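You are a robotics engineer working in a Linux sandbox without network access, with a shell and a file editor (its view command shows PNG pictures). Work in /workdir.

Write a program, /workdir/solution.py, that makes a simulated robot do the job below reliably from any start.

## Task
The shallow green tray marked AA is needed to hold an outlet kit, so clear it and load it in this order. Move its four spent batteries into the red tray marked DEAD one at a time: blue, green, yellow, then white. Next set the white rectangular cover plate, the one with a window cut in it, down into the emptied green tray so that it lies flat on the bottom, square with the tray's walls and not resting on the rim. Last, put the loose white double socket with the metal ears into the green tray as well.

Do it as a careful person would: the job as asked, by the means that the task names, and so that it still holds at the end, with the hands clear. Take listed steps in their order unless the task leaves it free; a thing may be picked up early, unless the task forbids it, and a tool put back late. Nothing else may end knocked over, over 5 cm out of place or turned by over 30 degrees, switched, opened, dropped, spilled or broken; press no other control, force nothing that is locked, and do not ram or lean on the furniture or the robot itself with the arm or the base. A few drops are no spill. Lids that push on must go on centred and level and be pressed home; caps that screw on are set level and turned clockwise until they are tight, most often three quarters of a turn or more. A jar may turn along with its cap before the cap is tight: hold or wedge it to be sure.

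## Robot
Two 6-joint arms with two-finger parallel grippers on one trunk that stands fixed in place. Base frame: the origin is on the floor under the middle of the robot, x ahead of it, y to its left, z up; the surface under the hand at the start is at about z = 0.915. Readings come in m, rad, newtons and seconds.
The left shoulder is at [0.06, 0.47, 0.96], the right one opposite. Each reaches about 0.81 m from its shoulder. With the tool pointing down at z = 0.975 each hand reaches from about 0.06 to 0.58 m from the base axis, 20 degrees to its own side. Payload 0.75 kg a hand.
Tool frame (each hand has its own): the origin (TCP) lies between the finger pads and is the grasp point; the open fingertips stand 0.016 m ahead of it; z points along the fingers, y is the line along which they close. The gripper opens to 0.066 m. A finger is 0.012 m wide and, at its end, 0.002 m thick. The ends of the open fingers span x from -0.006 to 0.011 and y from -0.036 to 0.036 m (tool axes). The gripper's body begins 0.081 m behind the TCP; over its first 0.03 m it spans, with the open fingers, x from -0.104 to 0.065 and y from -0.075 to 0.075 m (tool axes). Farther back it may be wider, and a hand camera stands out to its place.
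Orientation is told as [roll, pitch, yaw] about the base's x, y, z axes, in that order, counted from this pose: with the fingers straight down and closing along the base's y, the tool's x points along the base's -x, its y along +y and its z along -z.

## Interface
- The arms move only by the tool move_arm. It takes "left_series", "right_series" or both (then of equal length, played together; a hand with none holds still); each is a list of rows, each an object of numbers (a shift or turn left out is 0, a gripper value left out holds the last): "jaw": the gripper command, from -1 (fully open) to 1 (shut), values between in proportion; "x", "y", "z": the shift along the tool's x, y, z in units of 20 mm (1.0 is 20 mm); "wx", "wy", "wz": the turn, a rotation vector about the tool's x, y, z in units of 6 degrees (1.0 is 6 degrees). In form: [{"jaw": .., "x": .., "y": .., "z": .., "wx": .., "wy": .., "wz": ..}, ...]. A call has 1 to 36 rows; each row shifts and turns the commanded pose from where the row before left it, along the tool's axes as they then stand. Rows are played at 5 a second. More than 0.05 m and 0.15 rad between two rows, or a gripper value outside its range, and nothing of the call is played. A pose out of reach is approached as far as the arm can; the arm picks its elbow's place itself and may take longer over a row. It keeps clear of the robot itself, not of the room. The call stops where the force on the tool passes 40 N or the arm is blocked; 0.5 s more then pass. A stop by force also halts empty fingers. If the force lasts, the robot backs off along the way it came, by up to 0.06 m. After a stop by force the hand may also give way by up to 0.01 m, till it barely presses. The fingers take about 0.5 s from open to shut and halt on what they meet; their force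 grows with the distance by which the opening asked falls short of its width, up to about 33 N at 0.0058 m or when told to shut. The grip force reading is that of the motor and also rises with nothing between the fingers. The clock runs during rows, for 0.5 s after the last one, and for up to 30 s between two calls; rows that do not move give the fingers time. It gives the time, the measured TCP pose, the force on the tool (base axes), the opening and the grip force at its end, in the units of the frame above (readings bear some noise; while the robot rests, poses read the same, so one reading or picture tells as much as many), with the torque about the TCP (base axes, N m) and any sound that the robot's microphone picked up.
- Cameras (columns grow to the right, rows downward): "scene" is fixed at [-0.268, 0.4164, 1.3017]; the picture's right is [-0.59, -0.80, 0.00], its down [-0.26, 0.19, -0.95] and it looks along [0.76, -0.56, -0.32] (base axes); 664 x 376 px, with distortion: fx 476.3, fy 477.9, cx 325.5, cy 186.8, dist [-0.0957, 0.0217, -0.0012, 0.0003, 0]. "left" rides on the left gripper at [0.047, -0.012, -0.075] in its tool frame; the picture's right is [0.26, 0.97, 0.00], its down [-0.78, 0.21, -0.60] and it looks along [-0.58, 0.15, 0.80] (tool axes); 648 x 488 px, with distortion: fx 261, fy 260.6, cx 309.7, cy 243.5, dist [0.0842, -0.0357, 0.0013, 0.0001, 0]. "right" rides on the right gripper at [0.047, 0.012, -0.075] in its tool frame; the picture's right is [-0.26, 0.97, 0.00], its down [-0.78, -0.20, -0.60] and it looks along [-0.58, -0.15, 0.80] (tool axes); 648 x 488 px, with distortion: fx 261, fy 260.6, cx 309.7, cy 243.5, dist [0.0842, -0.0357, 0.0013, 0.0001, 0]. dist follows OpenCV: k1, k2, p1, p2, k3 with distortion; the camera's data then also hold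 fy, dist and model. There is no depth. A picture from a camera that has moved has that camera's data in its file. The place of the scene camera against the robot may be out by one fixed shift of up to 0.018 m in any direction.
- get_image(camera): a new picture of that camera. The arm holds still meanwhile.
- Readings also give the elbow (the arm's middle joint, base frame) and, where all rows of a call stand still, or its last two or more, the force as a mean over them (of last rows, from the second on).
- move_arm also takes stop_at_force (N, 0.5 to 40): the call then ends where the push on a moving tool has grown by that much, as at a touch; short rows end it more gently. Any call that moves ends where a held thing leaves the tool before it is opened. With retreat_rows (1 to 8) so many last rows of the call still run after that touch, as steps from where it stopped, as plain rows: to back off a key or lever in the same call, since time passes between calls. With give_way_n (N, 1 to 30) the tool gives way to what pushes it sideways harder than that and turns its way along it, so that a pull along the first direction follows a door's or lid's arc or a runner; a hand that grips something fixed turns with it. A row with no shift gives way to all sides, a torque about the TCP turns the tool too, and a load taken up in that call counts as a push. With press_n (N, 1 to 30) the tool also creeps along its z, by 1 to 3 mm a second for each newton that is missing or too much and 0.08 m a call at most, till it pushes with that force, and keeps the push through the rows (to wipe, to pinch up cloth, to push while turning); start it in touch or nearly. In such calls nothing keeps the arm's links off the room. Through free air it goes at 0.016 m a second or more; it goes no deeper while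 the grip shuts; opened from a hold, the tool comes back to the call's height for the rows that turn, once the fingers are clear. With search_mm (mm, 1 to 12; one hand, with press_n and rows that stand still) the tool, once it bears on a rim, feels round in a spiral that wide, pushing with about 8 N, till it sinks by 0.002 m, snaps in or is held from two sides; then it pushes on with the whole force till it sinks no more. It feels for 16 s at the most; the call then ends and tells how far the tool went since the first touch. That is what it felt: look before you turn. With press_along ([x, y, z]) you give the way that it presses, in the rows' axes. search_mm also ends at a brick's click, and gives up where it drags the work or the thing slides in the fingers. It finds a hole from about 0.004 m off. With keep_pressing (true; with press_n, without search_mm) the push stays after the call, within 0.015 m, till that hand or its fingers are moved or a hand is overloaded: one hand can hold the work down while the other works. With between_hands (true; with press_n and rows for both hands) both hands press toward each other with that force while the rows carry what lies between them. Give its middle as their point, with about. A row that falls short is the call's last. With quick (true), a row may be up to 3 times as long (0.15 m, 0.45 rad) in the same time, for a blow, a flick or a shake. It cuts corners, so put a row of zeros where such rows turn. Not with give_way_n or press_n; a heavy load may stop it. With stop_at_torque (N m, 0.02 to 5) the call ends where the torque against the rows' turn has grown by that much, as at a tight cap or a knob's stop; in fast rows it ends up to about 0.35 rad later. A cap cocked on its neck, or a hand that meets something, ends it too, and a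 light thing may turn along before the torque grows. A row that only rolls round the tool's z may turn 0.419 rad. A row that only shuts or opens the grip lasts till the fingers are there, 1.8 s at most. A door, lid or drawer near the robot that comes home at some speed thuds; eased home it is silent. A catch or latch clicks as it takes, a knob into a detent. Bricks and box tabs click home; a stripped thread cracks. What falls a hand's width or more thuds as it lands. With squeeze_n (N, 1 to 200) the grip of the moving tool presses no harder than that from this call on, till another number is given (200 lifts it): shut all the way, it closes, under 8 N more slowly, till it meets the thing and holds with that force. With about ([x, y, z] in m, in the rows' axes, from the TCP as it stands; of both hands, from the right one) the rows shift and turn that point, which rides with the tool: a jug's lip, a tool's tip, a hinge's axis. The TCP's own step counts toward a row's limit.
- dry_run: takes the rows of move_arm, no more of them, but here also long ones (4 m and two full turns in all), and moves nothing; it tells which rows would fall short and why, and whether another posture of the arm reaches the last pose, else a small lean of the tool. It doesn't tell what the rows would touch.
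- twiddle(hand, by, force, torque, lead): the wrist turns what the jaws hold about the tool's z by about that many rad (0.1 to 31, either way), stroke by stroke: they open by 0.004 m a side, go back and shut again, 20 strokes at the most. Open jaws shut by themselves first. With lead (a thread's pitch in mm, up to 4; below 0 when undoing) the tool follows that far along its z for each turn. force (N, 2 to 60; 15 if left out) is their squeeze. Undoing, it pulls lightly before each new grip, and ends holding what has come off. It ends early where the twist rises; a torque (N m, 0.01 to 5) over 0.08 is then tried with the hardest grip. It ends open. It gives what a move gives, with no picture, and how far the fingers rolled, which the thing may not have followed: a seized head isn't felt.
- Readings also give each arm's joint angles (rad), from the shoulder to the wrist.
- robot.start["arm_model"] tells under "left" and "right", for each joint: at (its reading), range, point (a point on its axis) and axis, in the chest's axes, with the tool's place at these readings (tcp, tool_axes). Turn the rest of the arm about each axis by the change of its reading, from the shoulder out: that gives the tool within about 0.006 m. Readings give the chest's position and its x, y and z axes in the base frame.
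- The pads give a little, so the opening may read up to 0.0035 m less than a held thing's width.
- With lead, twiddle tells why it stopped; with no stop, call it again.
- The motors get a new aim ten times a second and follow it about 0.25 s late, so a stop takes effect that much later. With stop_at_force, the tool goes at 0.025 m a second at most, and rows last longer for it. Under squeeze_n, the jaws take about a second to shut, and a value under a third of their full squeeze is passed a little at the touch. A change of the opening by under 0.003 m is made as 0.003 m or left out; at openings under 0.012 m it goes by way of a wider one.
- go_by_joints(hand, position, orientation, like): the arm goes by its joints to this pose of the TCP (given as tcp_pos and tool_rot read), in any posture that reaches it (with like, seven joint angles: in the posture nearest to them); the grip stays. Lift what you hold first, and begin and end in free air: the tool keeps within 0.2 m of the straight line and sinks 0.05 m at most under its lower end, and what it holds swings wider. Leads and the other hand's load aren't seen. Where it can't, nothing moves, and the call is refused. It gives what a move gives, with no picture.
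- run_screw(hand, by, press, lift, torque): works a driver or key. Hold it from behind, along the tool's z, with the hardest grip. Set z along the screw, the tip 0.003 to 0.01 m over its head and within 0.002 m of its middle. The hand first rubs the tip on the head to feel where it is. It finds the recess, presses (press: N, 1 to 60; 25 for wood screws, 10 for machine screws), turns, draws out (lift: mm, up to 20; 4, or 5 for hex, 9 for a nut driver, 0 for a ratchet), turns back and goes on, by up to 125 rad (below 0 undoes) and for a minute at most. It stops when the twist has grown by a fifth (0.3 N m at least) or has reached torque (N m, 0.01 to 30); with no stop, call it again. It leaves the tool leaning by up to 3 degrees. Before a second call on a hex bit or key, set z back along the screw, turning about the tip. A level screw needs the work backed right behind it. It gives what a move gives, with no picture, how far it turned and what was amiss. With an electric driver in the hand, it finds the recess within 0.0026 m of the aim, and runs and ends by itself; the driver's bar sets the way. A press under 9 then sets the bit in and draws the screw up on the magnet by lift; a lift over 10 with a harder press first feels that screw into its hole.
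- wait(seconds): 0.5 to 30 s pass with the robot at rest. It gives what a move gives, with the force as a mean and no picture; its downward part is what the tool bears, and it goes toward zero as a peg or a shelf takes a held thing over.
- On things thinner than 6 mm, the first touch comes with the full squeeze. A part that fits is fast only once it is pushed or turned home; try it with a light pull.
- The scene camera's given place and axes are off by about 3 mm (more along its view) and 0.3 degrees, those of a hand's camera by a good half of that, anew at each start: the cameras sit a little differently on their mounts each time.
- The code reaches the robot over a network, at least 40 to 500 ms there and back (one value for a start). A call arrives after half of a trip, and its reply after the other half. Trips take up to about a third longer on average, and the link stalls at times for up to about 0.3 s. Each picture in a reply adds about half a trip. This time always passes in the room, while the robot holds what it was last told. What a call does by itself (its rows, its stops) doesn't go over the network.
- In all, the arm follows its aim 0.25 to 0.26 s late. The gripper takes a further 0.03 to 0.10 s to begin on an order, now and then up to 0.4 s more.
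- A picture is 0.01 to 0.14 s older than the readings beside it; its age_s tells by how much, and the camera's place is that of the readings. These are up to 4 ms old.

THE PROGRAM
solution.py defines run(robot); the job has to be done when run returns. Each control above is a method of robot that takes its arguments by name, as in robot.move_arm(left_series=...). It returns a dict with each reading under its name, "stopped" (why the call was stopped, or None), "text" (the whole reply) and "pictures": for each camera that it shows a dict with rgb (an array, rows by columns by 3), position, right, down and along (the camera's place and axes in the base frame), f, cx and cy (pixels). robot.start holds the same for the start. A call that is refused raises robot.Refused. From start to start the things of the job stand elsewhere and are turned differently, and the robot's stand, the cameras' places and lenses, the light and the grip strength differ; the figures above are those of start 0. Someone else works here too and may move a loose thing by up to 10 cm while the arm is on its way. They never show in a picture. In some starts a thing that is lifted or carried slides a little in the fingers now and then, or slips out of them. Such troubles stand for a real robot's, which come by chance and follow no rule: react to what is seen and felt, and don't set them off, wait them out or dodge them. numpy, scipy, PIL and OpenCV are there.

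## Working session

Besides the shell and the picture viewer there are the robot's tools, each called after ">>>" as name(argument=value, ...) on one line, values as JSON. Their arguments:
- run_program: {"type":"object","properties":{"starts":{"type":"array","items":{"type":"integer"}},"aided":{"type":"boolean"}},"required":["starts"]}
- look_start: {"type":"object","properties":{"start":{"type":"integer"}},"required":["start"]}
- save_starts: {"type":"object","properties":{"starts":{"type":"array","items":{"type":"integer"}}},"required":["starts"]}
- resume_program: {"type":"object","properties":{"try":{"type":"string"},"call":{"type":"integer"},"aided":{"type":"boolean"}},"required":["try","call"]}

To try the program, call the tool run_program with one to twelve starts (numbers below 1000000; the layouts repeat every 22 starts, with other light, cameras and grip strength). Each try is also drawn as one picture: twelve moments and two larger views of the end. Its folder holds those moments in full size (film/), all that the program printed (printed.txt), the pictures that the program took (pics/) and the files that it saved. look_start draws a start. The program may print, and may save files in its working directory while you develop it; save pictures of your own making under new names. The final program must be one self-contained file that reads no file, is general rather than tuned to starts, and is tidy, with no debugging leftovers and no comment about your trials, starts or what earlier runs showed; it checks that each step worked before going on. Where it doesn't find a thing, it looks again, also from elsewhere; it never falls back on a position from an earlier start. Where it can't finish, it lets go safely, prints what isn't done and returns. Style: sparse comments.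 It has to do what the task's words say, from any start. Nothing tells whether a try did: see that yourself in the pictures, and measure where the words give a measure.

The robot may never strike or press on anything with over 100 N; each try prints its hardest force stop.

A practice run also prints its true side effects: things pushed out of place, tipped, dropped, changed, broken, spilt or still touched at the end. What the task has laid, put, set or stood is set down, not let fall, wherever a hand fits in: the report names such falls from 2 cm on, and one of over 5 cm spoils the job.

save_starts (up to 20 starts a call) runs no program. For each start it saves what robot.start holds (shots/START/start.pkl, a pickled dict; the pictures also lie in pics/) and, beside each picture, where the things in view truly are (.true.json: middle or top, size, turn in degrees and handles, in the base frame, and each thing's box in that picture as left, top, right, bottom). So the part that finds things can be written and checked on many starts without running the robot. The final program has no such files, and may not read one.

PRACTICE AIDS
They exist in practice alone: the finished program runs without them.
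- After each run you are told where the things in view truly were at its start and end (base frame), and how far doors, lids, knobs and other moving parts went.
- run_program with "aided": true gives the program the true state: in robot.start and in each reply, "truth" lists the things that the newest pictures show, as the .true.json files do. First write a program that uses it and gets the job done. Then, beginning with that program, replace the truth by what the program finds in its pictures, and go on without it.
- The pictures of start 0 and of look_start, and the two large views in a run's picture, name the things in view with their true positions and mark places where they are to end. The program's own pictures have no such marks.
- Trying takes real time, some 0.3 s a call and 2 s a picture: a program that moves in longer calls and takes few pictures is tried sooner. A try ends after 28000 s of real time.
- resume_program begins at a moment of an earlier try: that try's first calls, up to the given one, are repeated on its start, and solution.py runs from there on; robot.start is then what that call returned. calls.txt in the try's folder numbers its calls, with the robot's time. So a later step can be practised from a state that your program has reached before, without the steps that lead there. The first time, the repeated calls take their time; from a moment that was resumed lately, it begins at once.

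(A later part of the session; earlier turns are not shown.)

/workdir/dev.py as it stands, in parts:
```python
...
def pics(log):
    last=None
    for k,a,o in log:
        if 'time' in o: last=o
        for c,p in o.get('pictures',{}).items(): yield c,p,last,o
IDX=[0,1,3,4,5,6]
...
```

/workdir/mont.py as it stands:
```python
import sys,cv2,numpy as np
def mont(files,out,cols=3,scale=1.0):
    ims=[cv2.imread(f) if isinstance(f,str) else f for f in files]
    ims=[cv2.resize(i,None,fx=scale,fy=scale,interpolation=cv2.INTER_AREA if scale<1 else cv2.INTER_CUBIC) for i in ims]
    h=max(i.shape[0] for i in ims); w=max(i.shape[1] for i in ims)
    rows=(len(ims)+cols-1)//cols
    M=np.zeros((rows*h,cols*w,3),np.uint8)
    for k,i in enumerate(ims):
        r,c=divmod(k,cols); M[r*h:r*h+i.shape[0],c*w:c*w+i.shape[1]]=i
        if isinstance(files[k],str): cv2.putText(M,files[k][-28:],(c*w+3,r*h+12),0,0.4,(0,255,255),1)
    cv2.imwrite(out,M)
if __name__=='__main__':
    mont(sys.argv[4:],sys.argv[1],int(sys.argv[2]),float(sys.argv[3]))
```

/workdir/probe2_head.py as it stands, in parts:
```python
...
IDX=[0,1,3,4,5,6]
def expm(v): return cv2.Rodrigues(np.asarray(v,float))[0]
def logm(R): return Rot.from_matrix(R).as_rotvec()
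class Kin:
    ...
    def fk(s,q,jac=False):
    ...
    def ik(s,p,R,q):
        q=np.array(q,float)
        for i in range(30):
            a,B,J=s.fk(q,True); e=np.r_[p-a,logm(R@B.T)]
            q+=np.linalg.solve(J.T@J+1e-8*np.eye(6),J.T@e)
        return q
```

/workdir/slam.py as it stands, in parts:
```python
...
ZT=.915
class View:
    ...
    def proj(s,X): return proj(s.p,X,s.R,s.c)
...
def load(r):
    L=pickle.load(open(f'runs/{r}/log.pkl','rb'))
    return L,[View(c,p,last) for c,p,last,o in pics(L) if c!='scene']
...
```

```bash
cd /workdir; cat > t2.py <<'E'
from slam import *
import sys
np.set_printoptions(linewidth=200,suppress=True)
for r in sys.argv[1:]:
    L,V=load(r);st=L[0][2];K={h:Kin(st,h) for h in('left','right')}
    D=[]
    for v,(R,c,n) in zip(V,pickle.load(open(f'v/{r}.pose','rb'))):
        q=np.array(v.last[v.h+'_joint angles'])[IDX];p,Rt=K[v.h].fk(q)
        v.q=q;v.m=(Rt.T@(v.cr-p),Rt.T@v.Rr);v.R=R;v.c=c
        if n>150: D.append(v)
    M={}
    for h in K:
        A=np.array([v.m[0] for v in V if v.h==h]);B=Rot.from_matrix([v.m[1] for v in V if v.h==h]).mean().as_matrix();M[h]=(np.median(A,0),B)
        print(h,(M[h][0]*1000).round(2),(A.std(0)*1000).round(2),logm(B).round(4))
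    for v in D:
        Rt=v.Rr@M[v.h][1].T;v.q=K[v.h].ik(v.cr-Rt@M[v.h][0],Rt,v.q)
    for mode in(0,1,2):
        def f(x,out=False):
            res=[]
            for v in D:
                y=x[4:22] if v.h=='left' else x[22:40]
                p,Rt,J=K[v.h].fk(v.q,True)
                p,Rt=K[v.h].fk(v.q+y[:6]+(mode>0)*np.r_[0,y[12]*J[2,1],y[13]*J[2,2],y[14]*J[2,3],y[15]*J[2,4],0])
                c=p+Rt@(M[v.h][0]+y[6:9]);R=Rt@expm(y[9:12])@M[v.h][1]
                A=expm([0,0,x[2]]);o=np.array([.4,0,ZT]);ct=o+A@(v.c-o)*(1+x[3])+[x[0],x[1],0]
                if mode>1: c=c+(x[40:43] if v.h=='left' else x[43:46])
                res.append(np.r_[(c-ct)*1000,np.degrees(logm(R@(A@v.R).T))*3])
            if out: return np.array(res)
            pr=np.r_[[.05]*6,[.002]*3,[.004]*3,[.05]*6]
            return np.r_[np.ravel(res)/.3,x/np.r_[.01,.01,.02,.03,pr,pr,[.003]*6]]
        s=least_squares(f,np.zeros(46),loss='soft_l1');e=f(s.x,True)
        print(r,mode,len(D),'rms',np.sqrt((e**2).mean(0)).round(2),'sim',(s.x[:4]*1000).round(1),(s.x[40:]*1000).round(1))
        print('   L',(s.x[4:20]*1000).round(1));print('   R',(s.x[22:38]*1000).round(1))
E
python3 t2.py 004_start5 003_start0 006_start1
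```

```text
left [ 47.79 -12.73 -75.97] [0.33 0.44 0.33] [-0.5428 -0.4173  1.2633]
right [ 47.33  12.87 -76.22] [0.31 0.37 0.37] [-0.4493 -0.5802  1.759 ]
004_start5 0 52 rms [0.44 0.43 0.19 0.19 0.14 0.1 ] sim [ 0.2 -4.2  6.2  4.8] [0. 0. 0. 0. 0. 0.]
   L [-20.7   5.   -8.5  67.7  -0.8  36.6   0.7  -1.6  -1.8   1.1  -2.4   0.    0.    0.   -0.   -0. ]
   R [ -1.1   1.    1.3 -19.2  13.9  28.7   0.6   0.1  -1.3   1.4  -2.2   0.2   0.    0.    0.    0. ]
004_start5 1 52 rms [0.3  0.37 0.17 0.24 0.2  0.1 ] sim [ 1.2 -3.5  8.   3.6] [0. 0. 0. 0. 0. 0.]
   L [-22.6   7.5 -12.7  67.4  -1.2  36.6   0.6  -1.5  -1.8   1.3  -2.3   0.    4.2 -14.5  -4.4  14.9]
   R [ -2.   17.3 -17.1 -18.8  17.4  25.9   0.3   0.   -1.    1.4  -2.4   0.2  21.3 -30.4 -22.5 -13.4]
004_start5 2 52 rms [0.19 0.23 0.16 0.18 0.17 0.09] sim [-0.9 -4.2  6.6  4.4] [ 0.1  1.1  0.3 -0.  -0.7 -4.5]
   L [-17.5   3.1  -7.7  67.5  -2.8  40.1   0.6  -1.6  -1.6   0.7  -1.4   0.   -2.3  -3.8   7.3  24.1]
   R [  1.    2.7  -7.8 -19.3  22.3  30.3   0.4   0.2  -3.2   1.5  -1.7   0.1   2.6   0.1  -6.5   6.3]
left [ 47.55 -12.89 -75.81] [0.39 0.3  0.49] [-0.5435 -0.4186  1.2654]
right [ 47.27  12.19 -75.56] [0.23 0.27 0.52] [-0.449  -0.5828  1.7603]
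003_start0 0 11 rms [0.38 0.37 0.31 0.26 0.21 0.29] sim [-2.  -4.8 -9.  -3.3] [0. 0. 0. 0. 0. 0.]
   L [  7.1  11.5 -17.   -4.1  -5.6 -37.7   2.8  -3.3  -0.   -3.7  -3.7   0.4   0.    0.    0.    0. ]
   R [-30.6 -10.7  10.5  55.1  -2.5  14.3   1.2   1.9   1.4   1.7  -1.   -0.1   0.    0.    0.    0. ]
003_start0 1 11 rms [0.37 0.38 0.31 0.23 0.14 0.27] sim [ -2.8  -5.8 -12.1  -4.6] [0. 0. 0. 0. 0. 0.]
   L [  8.9  17.4 -26.8  -3.6  -4.6 -39.    2.6  -3.3   0.3  -4.1  -4.1   0.4   9.4 -24.7  -1.2   4.2]
   R [-28.  -29.5  24.5  54.6  -9.5  19.6  -0.1   1.5   1.1   1.   -0.8  -0.1 -20.9  -6.1  -0.1   1.4]
003_start0 2 11 rms [0.4  0.33 0.3  0.22 0.15 0.27] sim [ -2.3  -5.4 -10.5  -4.3] [-0.4 -0.1  1.3  0.6  0.6 -1.5]
   L [  7.4  17.3 -26.2  -3.6  -6.4 -38.8   2.6  -3.2   1.   -4.1  -4.1   0.4   9.1 -28.3  -1.1   5.7]
   R [-27.3 -29.6  20.8  54.6  -5.6  18.9  -0.1   0.9   0.6   1.   -0.9  -0.  -21.2  -5.6  -0.1   1.1]
left [ 47.18 -11.84 -75.82] [0.21 0.29 0.3 ] [-0.5441 -0.4184  1.2644]
right [ 47.17  12.92 -76.21] [0.25 0.33 0.38] [-0.4489 -0.5828  1.7593]
006_start1 0 46 rms [0.9  0.32 0.45 0.63 0.3  0.17] sim [-2.6 -3.4 -5.5  1. ] [0. 0. 0. 0. 0. 0.]
   L [ 12.7   1.    5.1 -47.4  -7.9  -3.6   0.5  -8.4  -2.5  -2.   -3.5   0.4  -0.    0.    0.    0. ]
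   R [-20.1  -0.5  -4.3  25.   12.7   9.9   3.3   2.9  -0.    1.   -6.5  -0.2   0.    0.    0.    0. ]
006_start1 1 46 rms [0.72 0.31 0.43 0.58 0.36 0.17] sim [ -0.4  -3.1 -10.6  -2.1] [0. 0. 0. 0. 0. 0.]
   L [ 17.   18.8   5.4 -47.6 -10.5  -4.3  -0.7  -5.1  -3.7  -2.   -3.9   0.4  23.1  17.8 -40.4 -14.8]
   R [-26.2   1.4  23.3  24.9  13.3   9.    2.2   5.7   0.7   0.8  -6.4  -0.2   2.6 100.    5.7  -5.3]
006_start1 2 46 rms [0.2  0.29 0.34 0.59 0.3  0.19] sim [ 0.  -1.9 -8.4  1.7] [-0.2 -5.4 -0.5  0.2  7.5  1.2]
   L [ 14.4  13.4   2.5 -48.8  -7.3  -5.2   2.6  -0.   -3.6  -0.8  -5.4  -0.   16.7   4.3 -33.7 -18.3]
   R [-24.    1.1   1.1  22.8  16.7   8.4   4.9  -1.5   1.6  -1.2  -8.5   0.4   2.3  26.6   6.5  -9.2]
```

```bash
cd /workdir; cat > t1.py <<'E'
from dev import *
def crop(f,x,y,w,h,s,g=1):
    im=cv2.imread(f)[y:y+h,x:x+w];im=(255*(im/255.)**g).astype(np.uint8);return cv2.resize(im,None,fx=s,fy=s,interpolation=cv2.INTER_CUBIC)
P='runs/003_start0/pics/'
mont([crop('shots/5/pics/000_left.png',150,140,320,150,3,.6),crop('shots/2/pics/000_right.png',150,140,320,150,3,.6),crop(P+'021_left.png',150,140,320,150,3,.6),crop(P+'026_left.png',150,140,320,150,3,.6),crop(P+'014_left.png',300,0,320,150,3,.8),crop(P+'053_right.png',328,0,320,150,3)],'v/a.png',2)
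mont([crop('shots/7/pics/000_scene.png',230,0,200,190,4,.5),crop('shots/3/pics/000_scene.png',430,80,200,190,4,.5)],'v/b.png',2)
E
python3 t1.py
```

```text
(no output)
```

View /workdir/v/a.png

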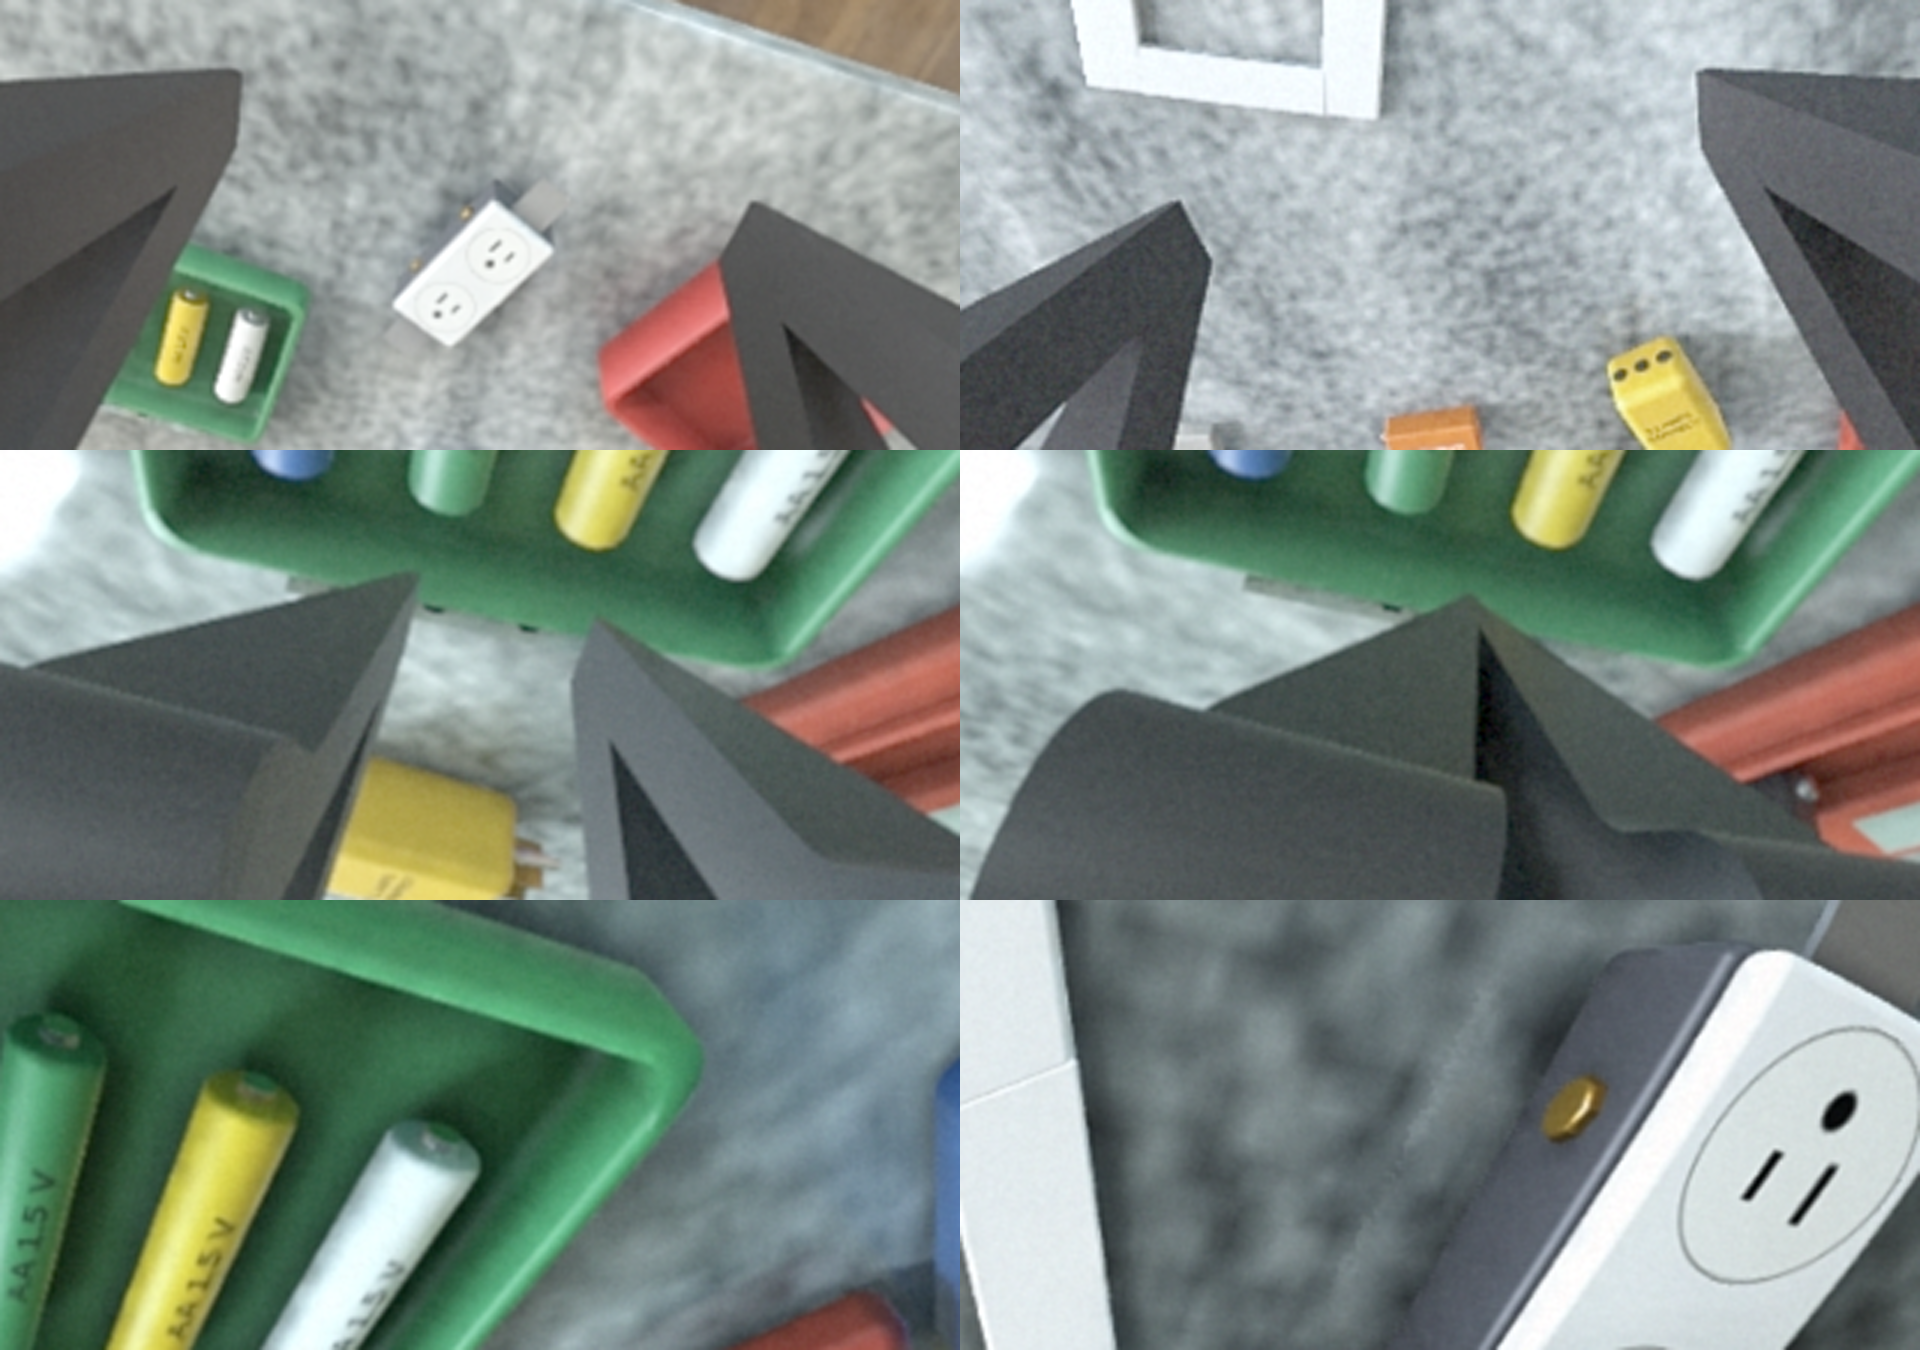

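View /workdir/v/b.png

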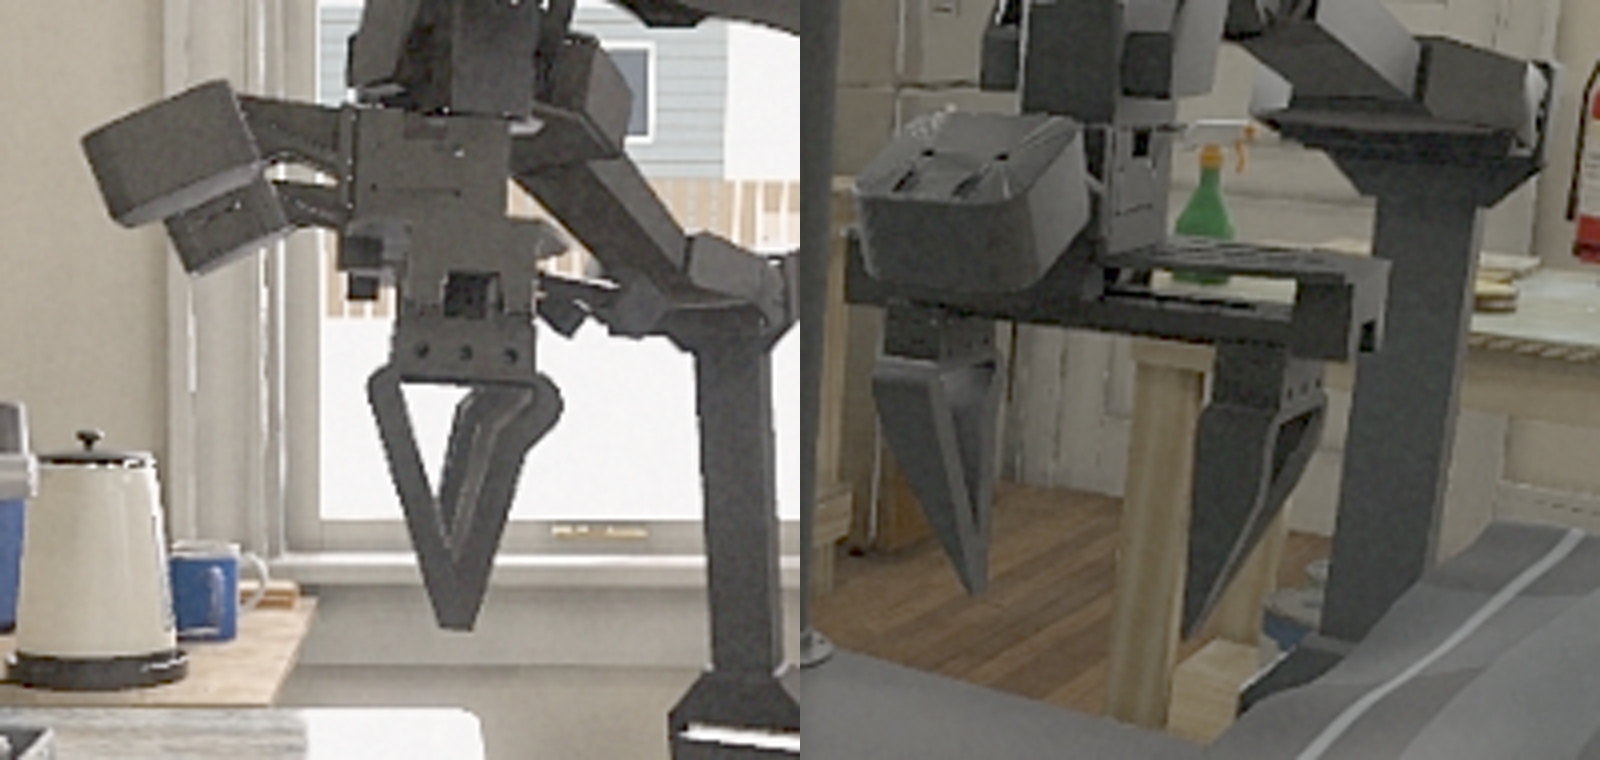

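```bash
cd /workdir; cat > t3.py <<'E'
from slam import *
np.set_printoptions(linewidth=200,suppress=True)
MR={'left':expm([-0.5435,-0.4181,1.2644]),'right':expm([-0.449,-0.582,1.7595])}
MC={'left':np.array([.0473,-.0126,-.076]),'right':np.array([.0473,.0126,-.076])}
D=[]
for s in range(40):
    d=pickle.load(open(f'shots/{s}/start.pkl','rb'))
    for k,h in enumerate(MR): D.append((2*s+k,h,.066,View(h,d['pictures'][h])))
L,V=load('003_start0')
for v in V:
    if v.h=='left' and .01<v.last['left_grip_width']<.06: D+= [(0,'left',v.last['left_grip_width'],v)]*4
def edges(P,w):
    out=[]
    for sg in(1,-1):
        m=np.array([1,sg,1]);o=np.array([0,w/2,0]);t=np.linspace(.003,.028,10)[:,None]
        A=P[0:3];dA=np.r_[P[3:5],-1];B=np.r_[P[5:7],P[7]];dB=np.r_[P[8:10],-1];A2=np.r_[P[0],P[6],P[10]]
        out.append(((A+o+t*dA)*m,dA*m));out.append(((B+o+t*dB)*m,dB*m));out.append(((A2+o+np.linspace(.25,.8,5)[:,None]*(B-A2))*m,(B-A2)*m*100))
    X=np.concatenate([a for a,b in out]);T=np.concatenate([np.tile(b,(len(a),1)) for a,b in out]);return X,T
P=np.array([.008,.001,.016,.3,.4,-.003,0,.016,-.3,0,.016]);C=np.zeros((80,3))
for rad in(14,8,4,3):
    obs=[]
    for k,h,w,v in D:
        X,T=edges(P,w);c=MC[h]+C[k];u=proj(v.p,X,MR[h],c)[0];t=proj(v.p,X+T*1e-4,MR[h],c)[0]-u;n=np.c_[t[:,1],-t[:,0]];n/=np.linalg.norm(n,axis=1)[:,None]
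        cen=proj(v.p,np.c_[np.full(50,.002),np.sign(X[:,1])*w/2,np.full(50,-.005)],MR[h],c)[0];n*=np.sign(((u-cen)*n).sum(1))[:,None]
        s=np.arange(-rad-1,rad+1.01,.25);pr=cv2.remap(cv2.GaussianBlur(v.rgb.max(2).astype(np.float32),(0,0),.8),(u[:,None]+n[:,None]*s[None,:,None]).astype(np.float32),None,cv2.INTER_CUBIC)
        g=(pr[:,8:]-pr[:,:-8])*(pr[:,:-8]<110);i=g.argmax(1);obs.append((u+n*s[i+4][:,None],n,g.max(1)>15))
    def f(x):
        P=x[:11].copy();P[2]=.016;C=x[11:].reshape(80,3)
        r=[((proj(v.p,edges(P,w)[0],MR[h],MC[h]+C[k])[0]-o[0])*o[1]).sum(1)*o[2] for (k,h,w,v),o in zip(D,obs)]
        return np.r_[np.concatenate(r),C.ravel()/.002*.1,C.mean(0)*1e4]
    from scipy.sparse import lil_matrix
    S=lil_matrix((len(D)*50+243,251));S[:len(D)*50,:11]=1
    for i,d in enumerate(D): S[50*i:50*i+50,11+3*d[0]:14+3*d[0]]=1
    for i in range(240): S[len(D)*50+i,11+i]=1
    x=np.r_[P,C.ravel()]
    for it in range(5):
        r=f(x);J=np.zeros((len(r),251))
        for j in range(11): y=x.copy();y[j]+=1e-6;J[:,j]=(f(y)-r)/1e-6
        for a in range(3):
            y=x.copy();y[11+a::3]+=1e-6;d=(f(y)-r)/1e-6;J[:,11+a::3]=d[:,None]*S[:,11+a::3].toarray();J[-3+a,11+a::3]=1e4/80
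        w=1/np.sqrt(1+(r/(rad/5))**2);w[len(D)*50:]=1
        x-=np.linalg.lstsq(J*w[:,None],r*w,rcond=None)[0]
    P=x[:11];C=x[11:].reshape(80,3);print(rad,np.median(np.abs(f(x)[:len(D)*50])),(P*1000).round(2),(C.std(0)*1000).round(2),(C[::2].mean(0)*1000).round(2))
print((C[:12]*1000).round(1).reshape(6,6),np.abs(C).max(0))
E
python3 t3.py
```

```text
14 0.27910539700916237 [   8.77    2.53   16.    203.54  432.41   -0.99    0.01   15.73 -362.74   92.1    15.96] [1.35 1.12 1.5 ] [0.14 0.36 0.08]
8 0.15193393906973918 [   8.66    2.2    16.    205.43  414.2    -0.97   -0.09   15.51 -354.91   96.86   15.38] [1.31 1.14 1.66] [0.13 0.38 0.02]
4 0.16435624614361827 [   8.65    2.21   16.    205.98  412.39   -0.9    -0.12   15.36 -352.69   95.79   15.29] [1.31 1.15 1.66] [0.13 0.4  0.02]
3 0.1954611080035365 [   8.66    2.17   16.    205.95  412.59   -0.88   -0.13   15.33 -354.6    96.76   15.25] [1.31 1.15 1.66] [0.13 0.4  0.02]
[[ 2.  -2.  -1.2 -2.1  0.6  0.9]
 [ 1.1 -1.4 -1.1  2.4 -0.3 -2.7]
 [-1.   2.1 -1.4  0.9 -0.1  0.4]
 [-2.4  1.4  2.6 -1.8 -1.4  0.5]
 [-2.1  2.4  2.5  1.1 -0.1 -0.2]
 [ 1.  -1.6 -0.9  0.5 -0.1 -1.2]] [0.00342074 0.00328599 0.00432158]
```

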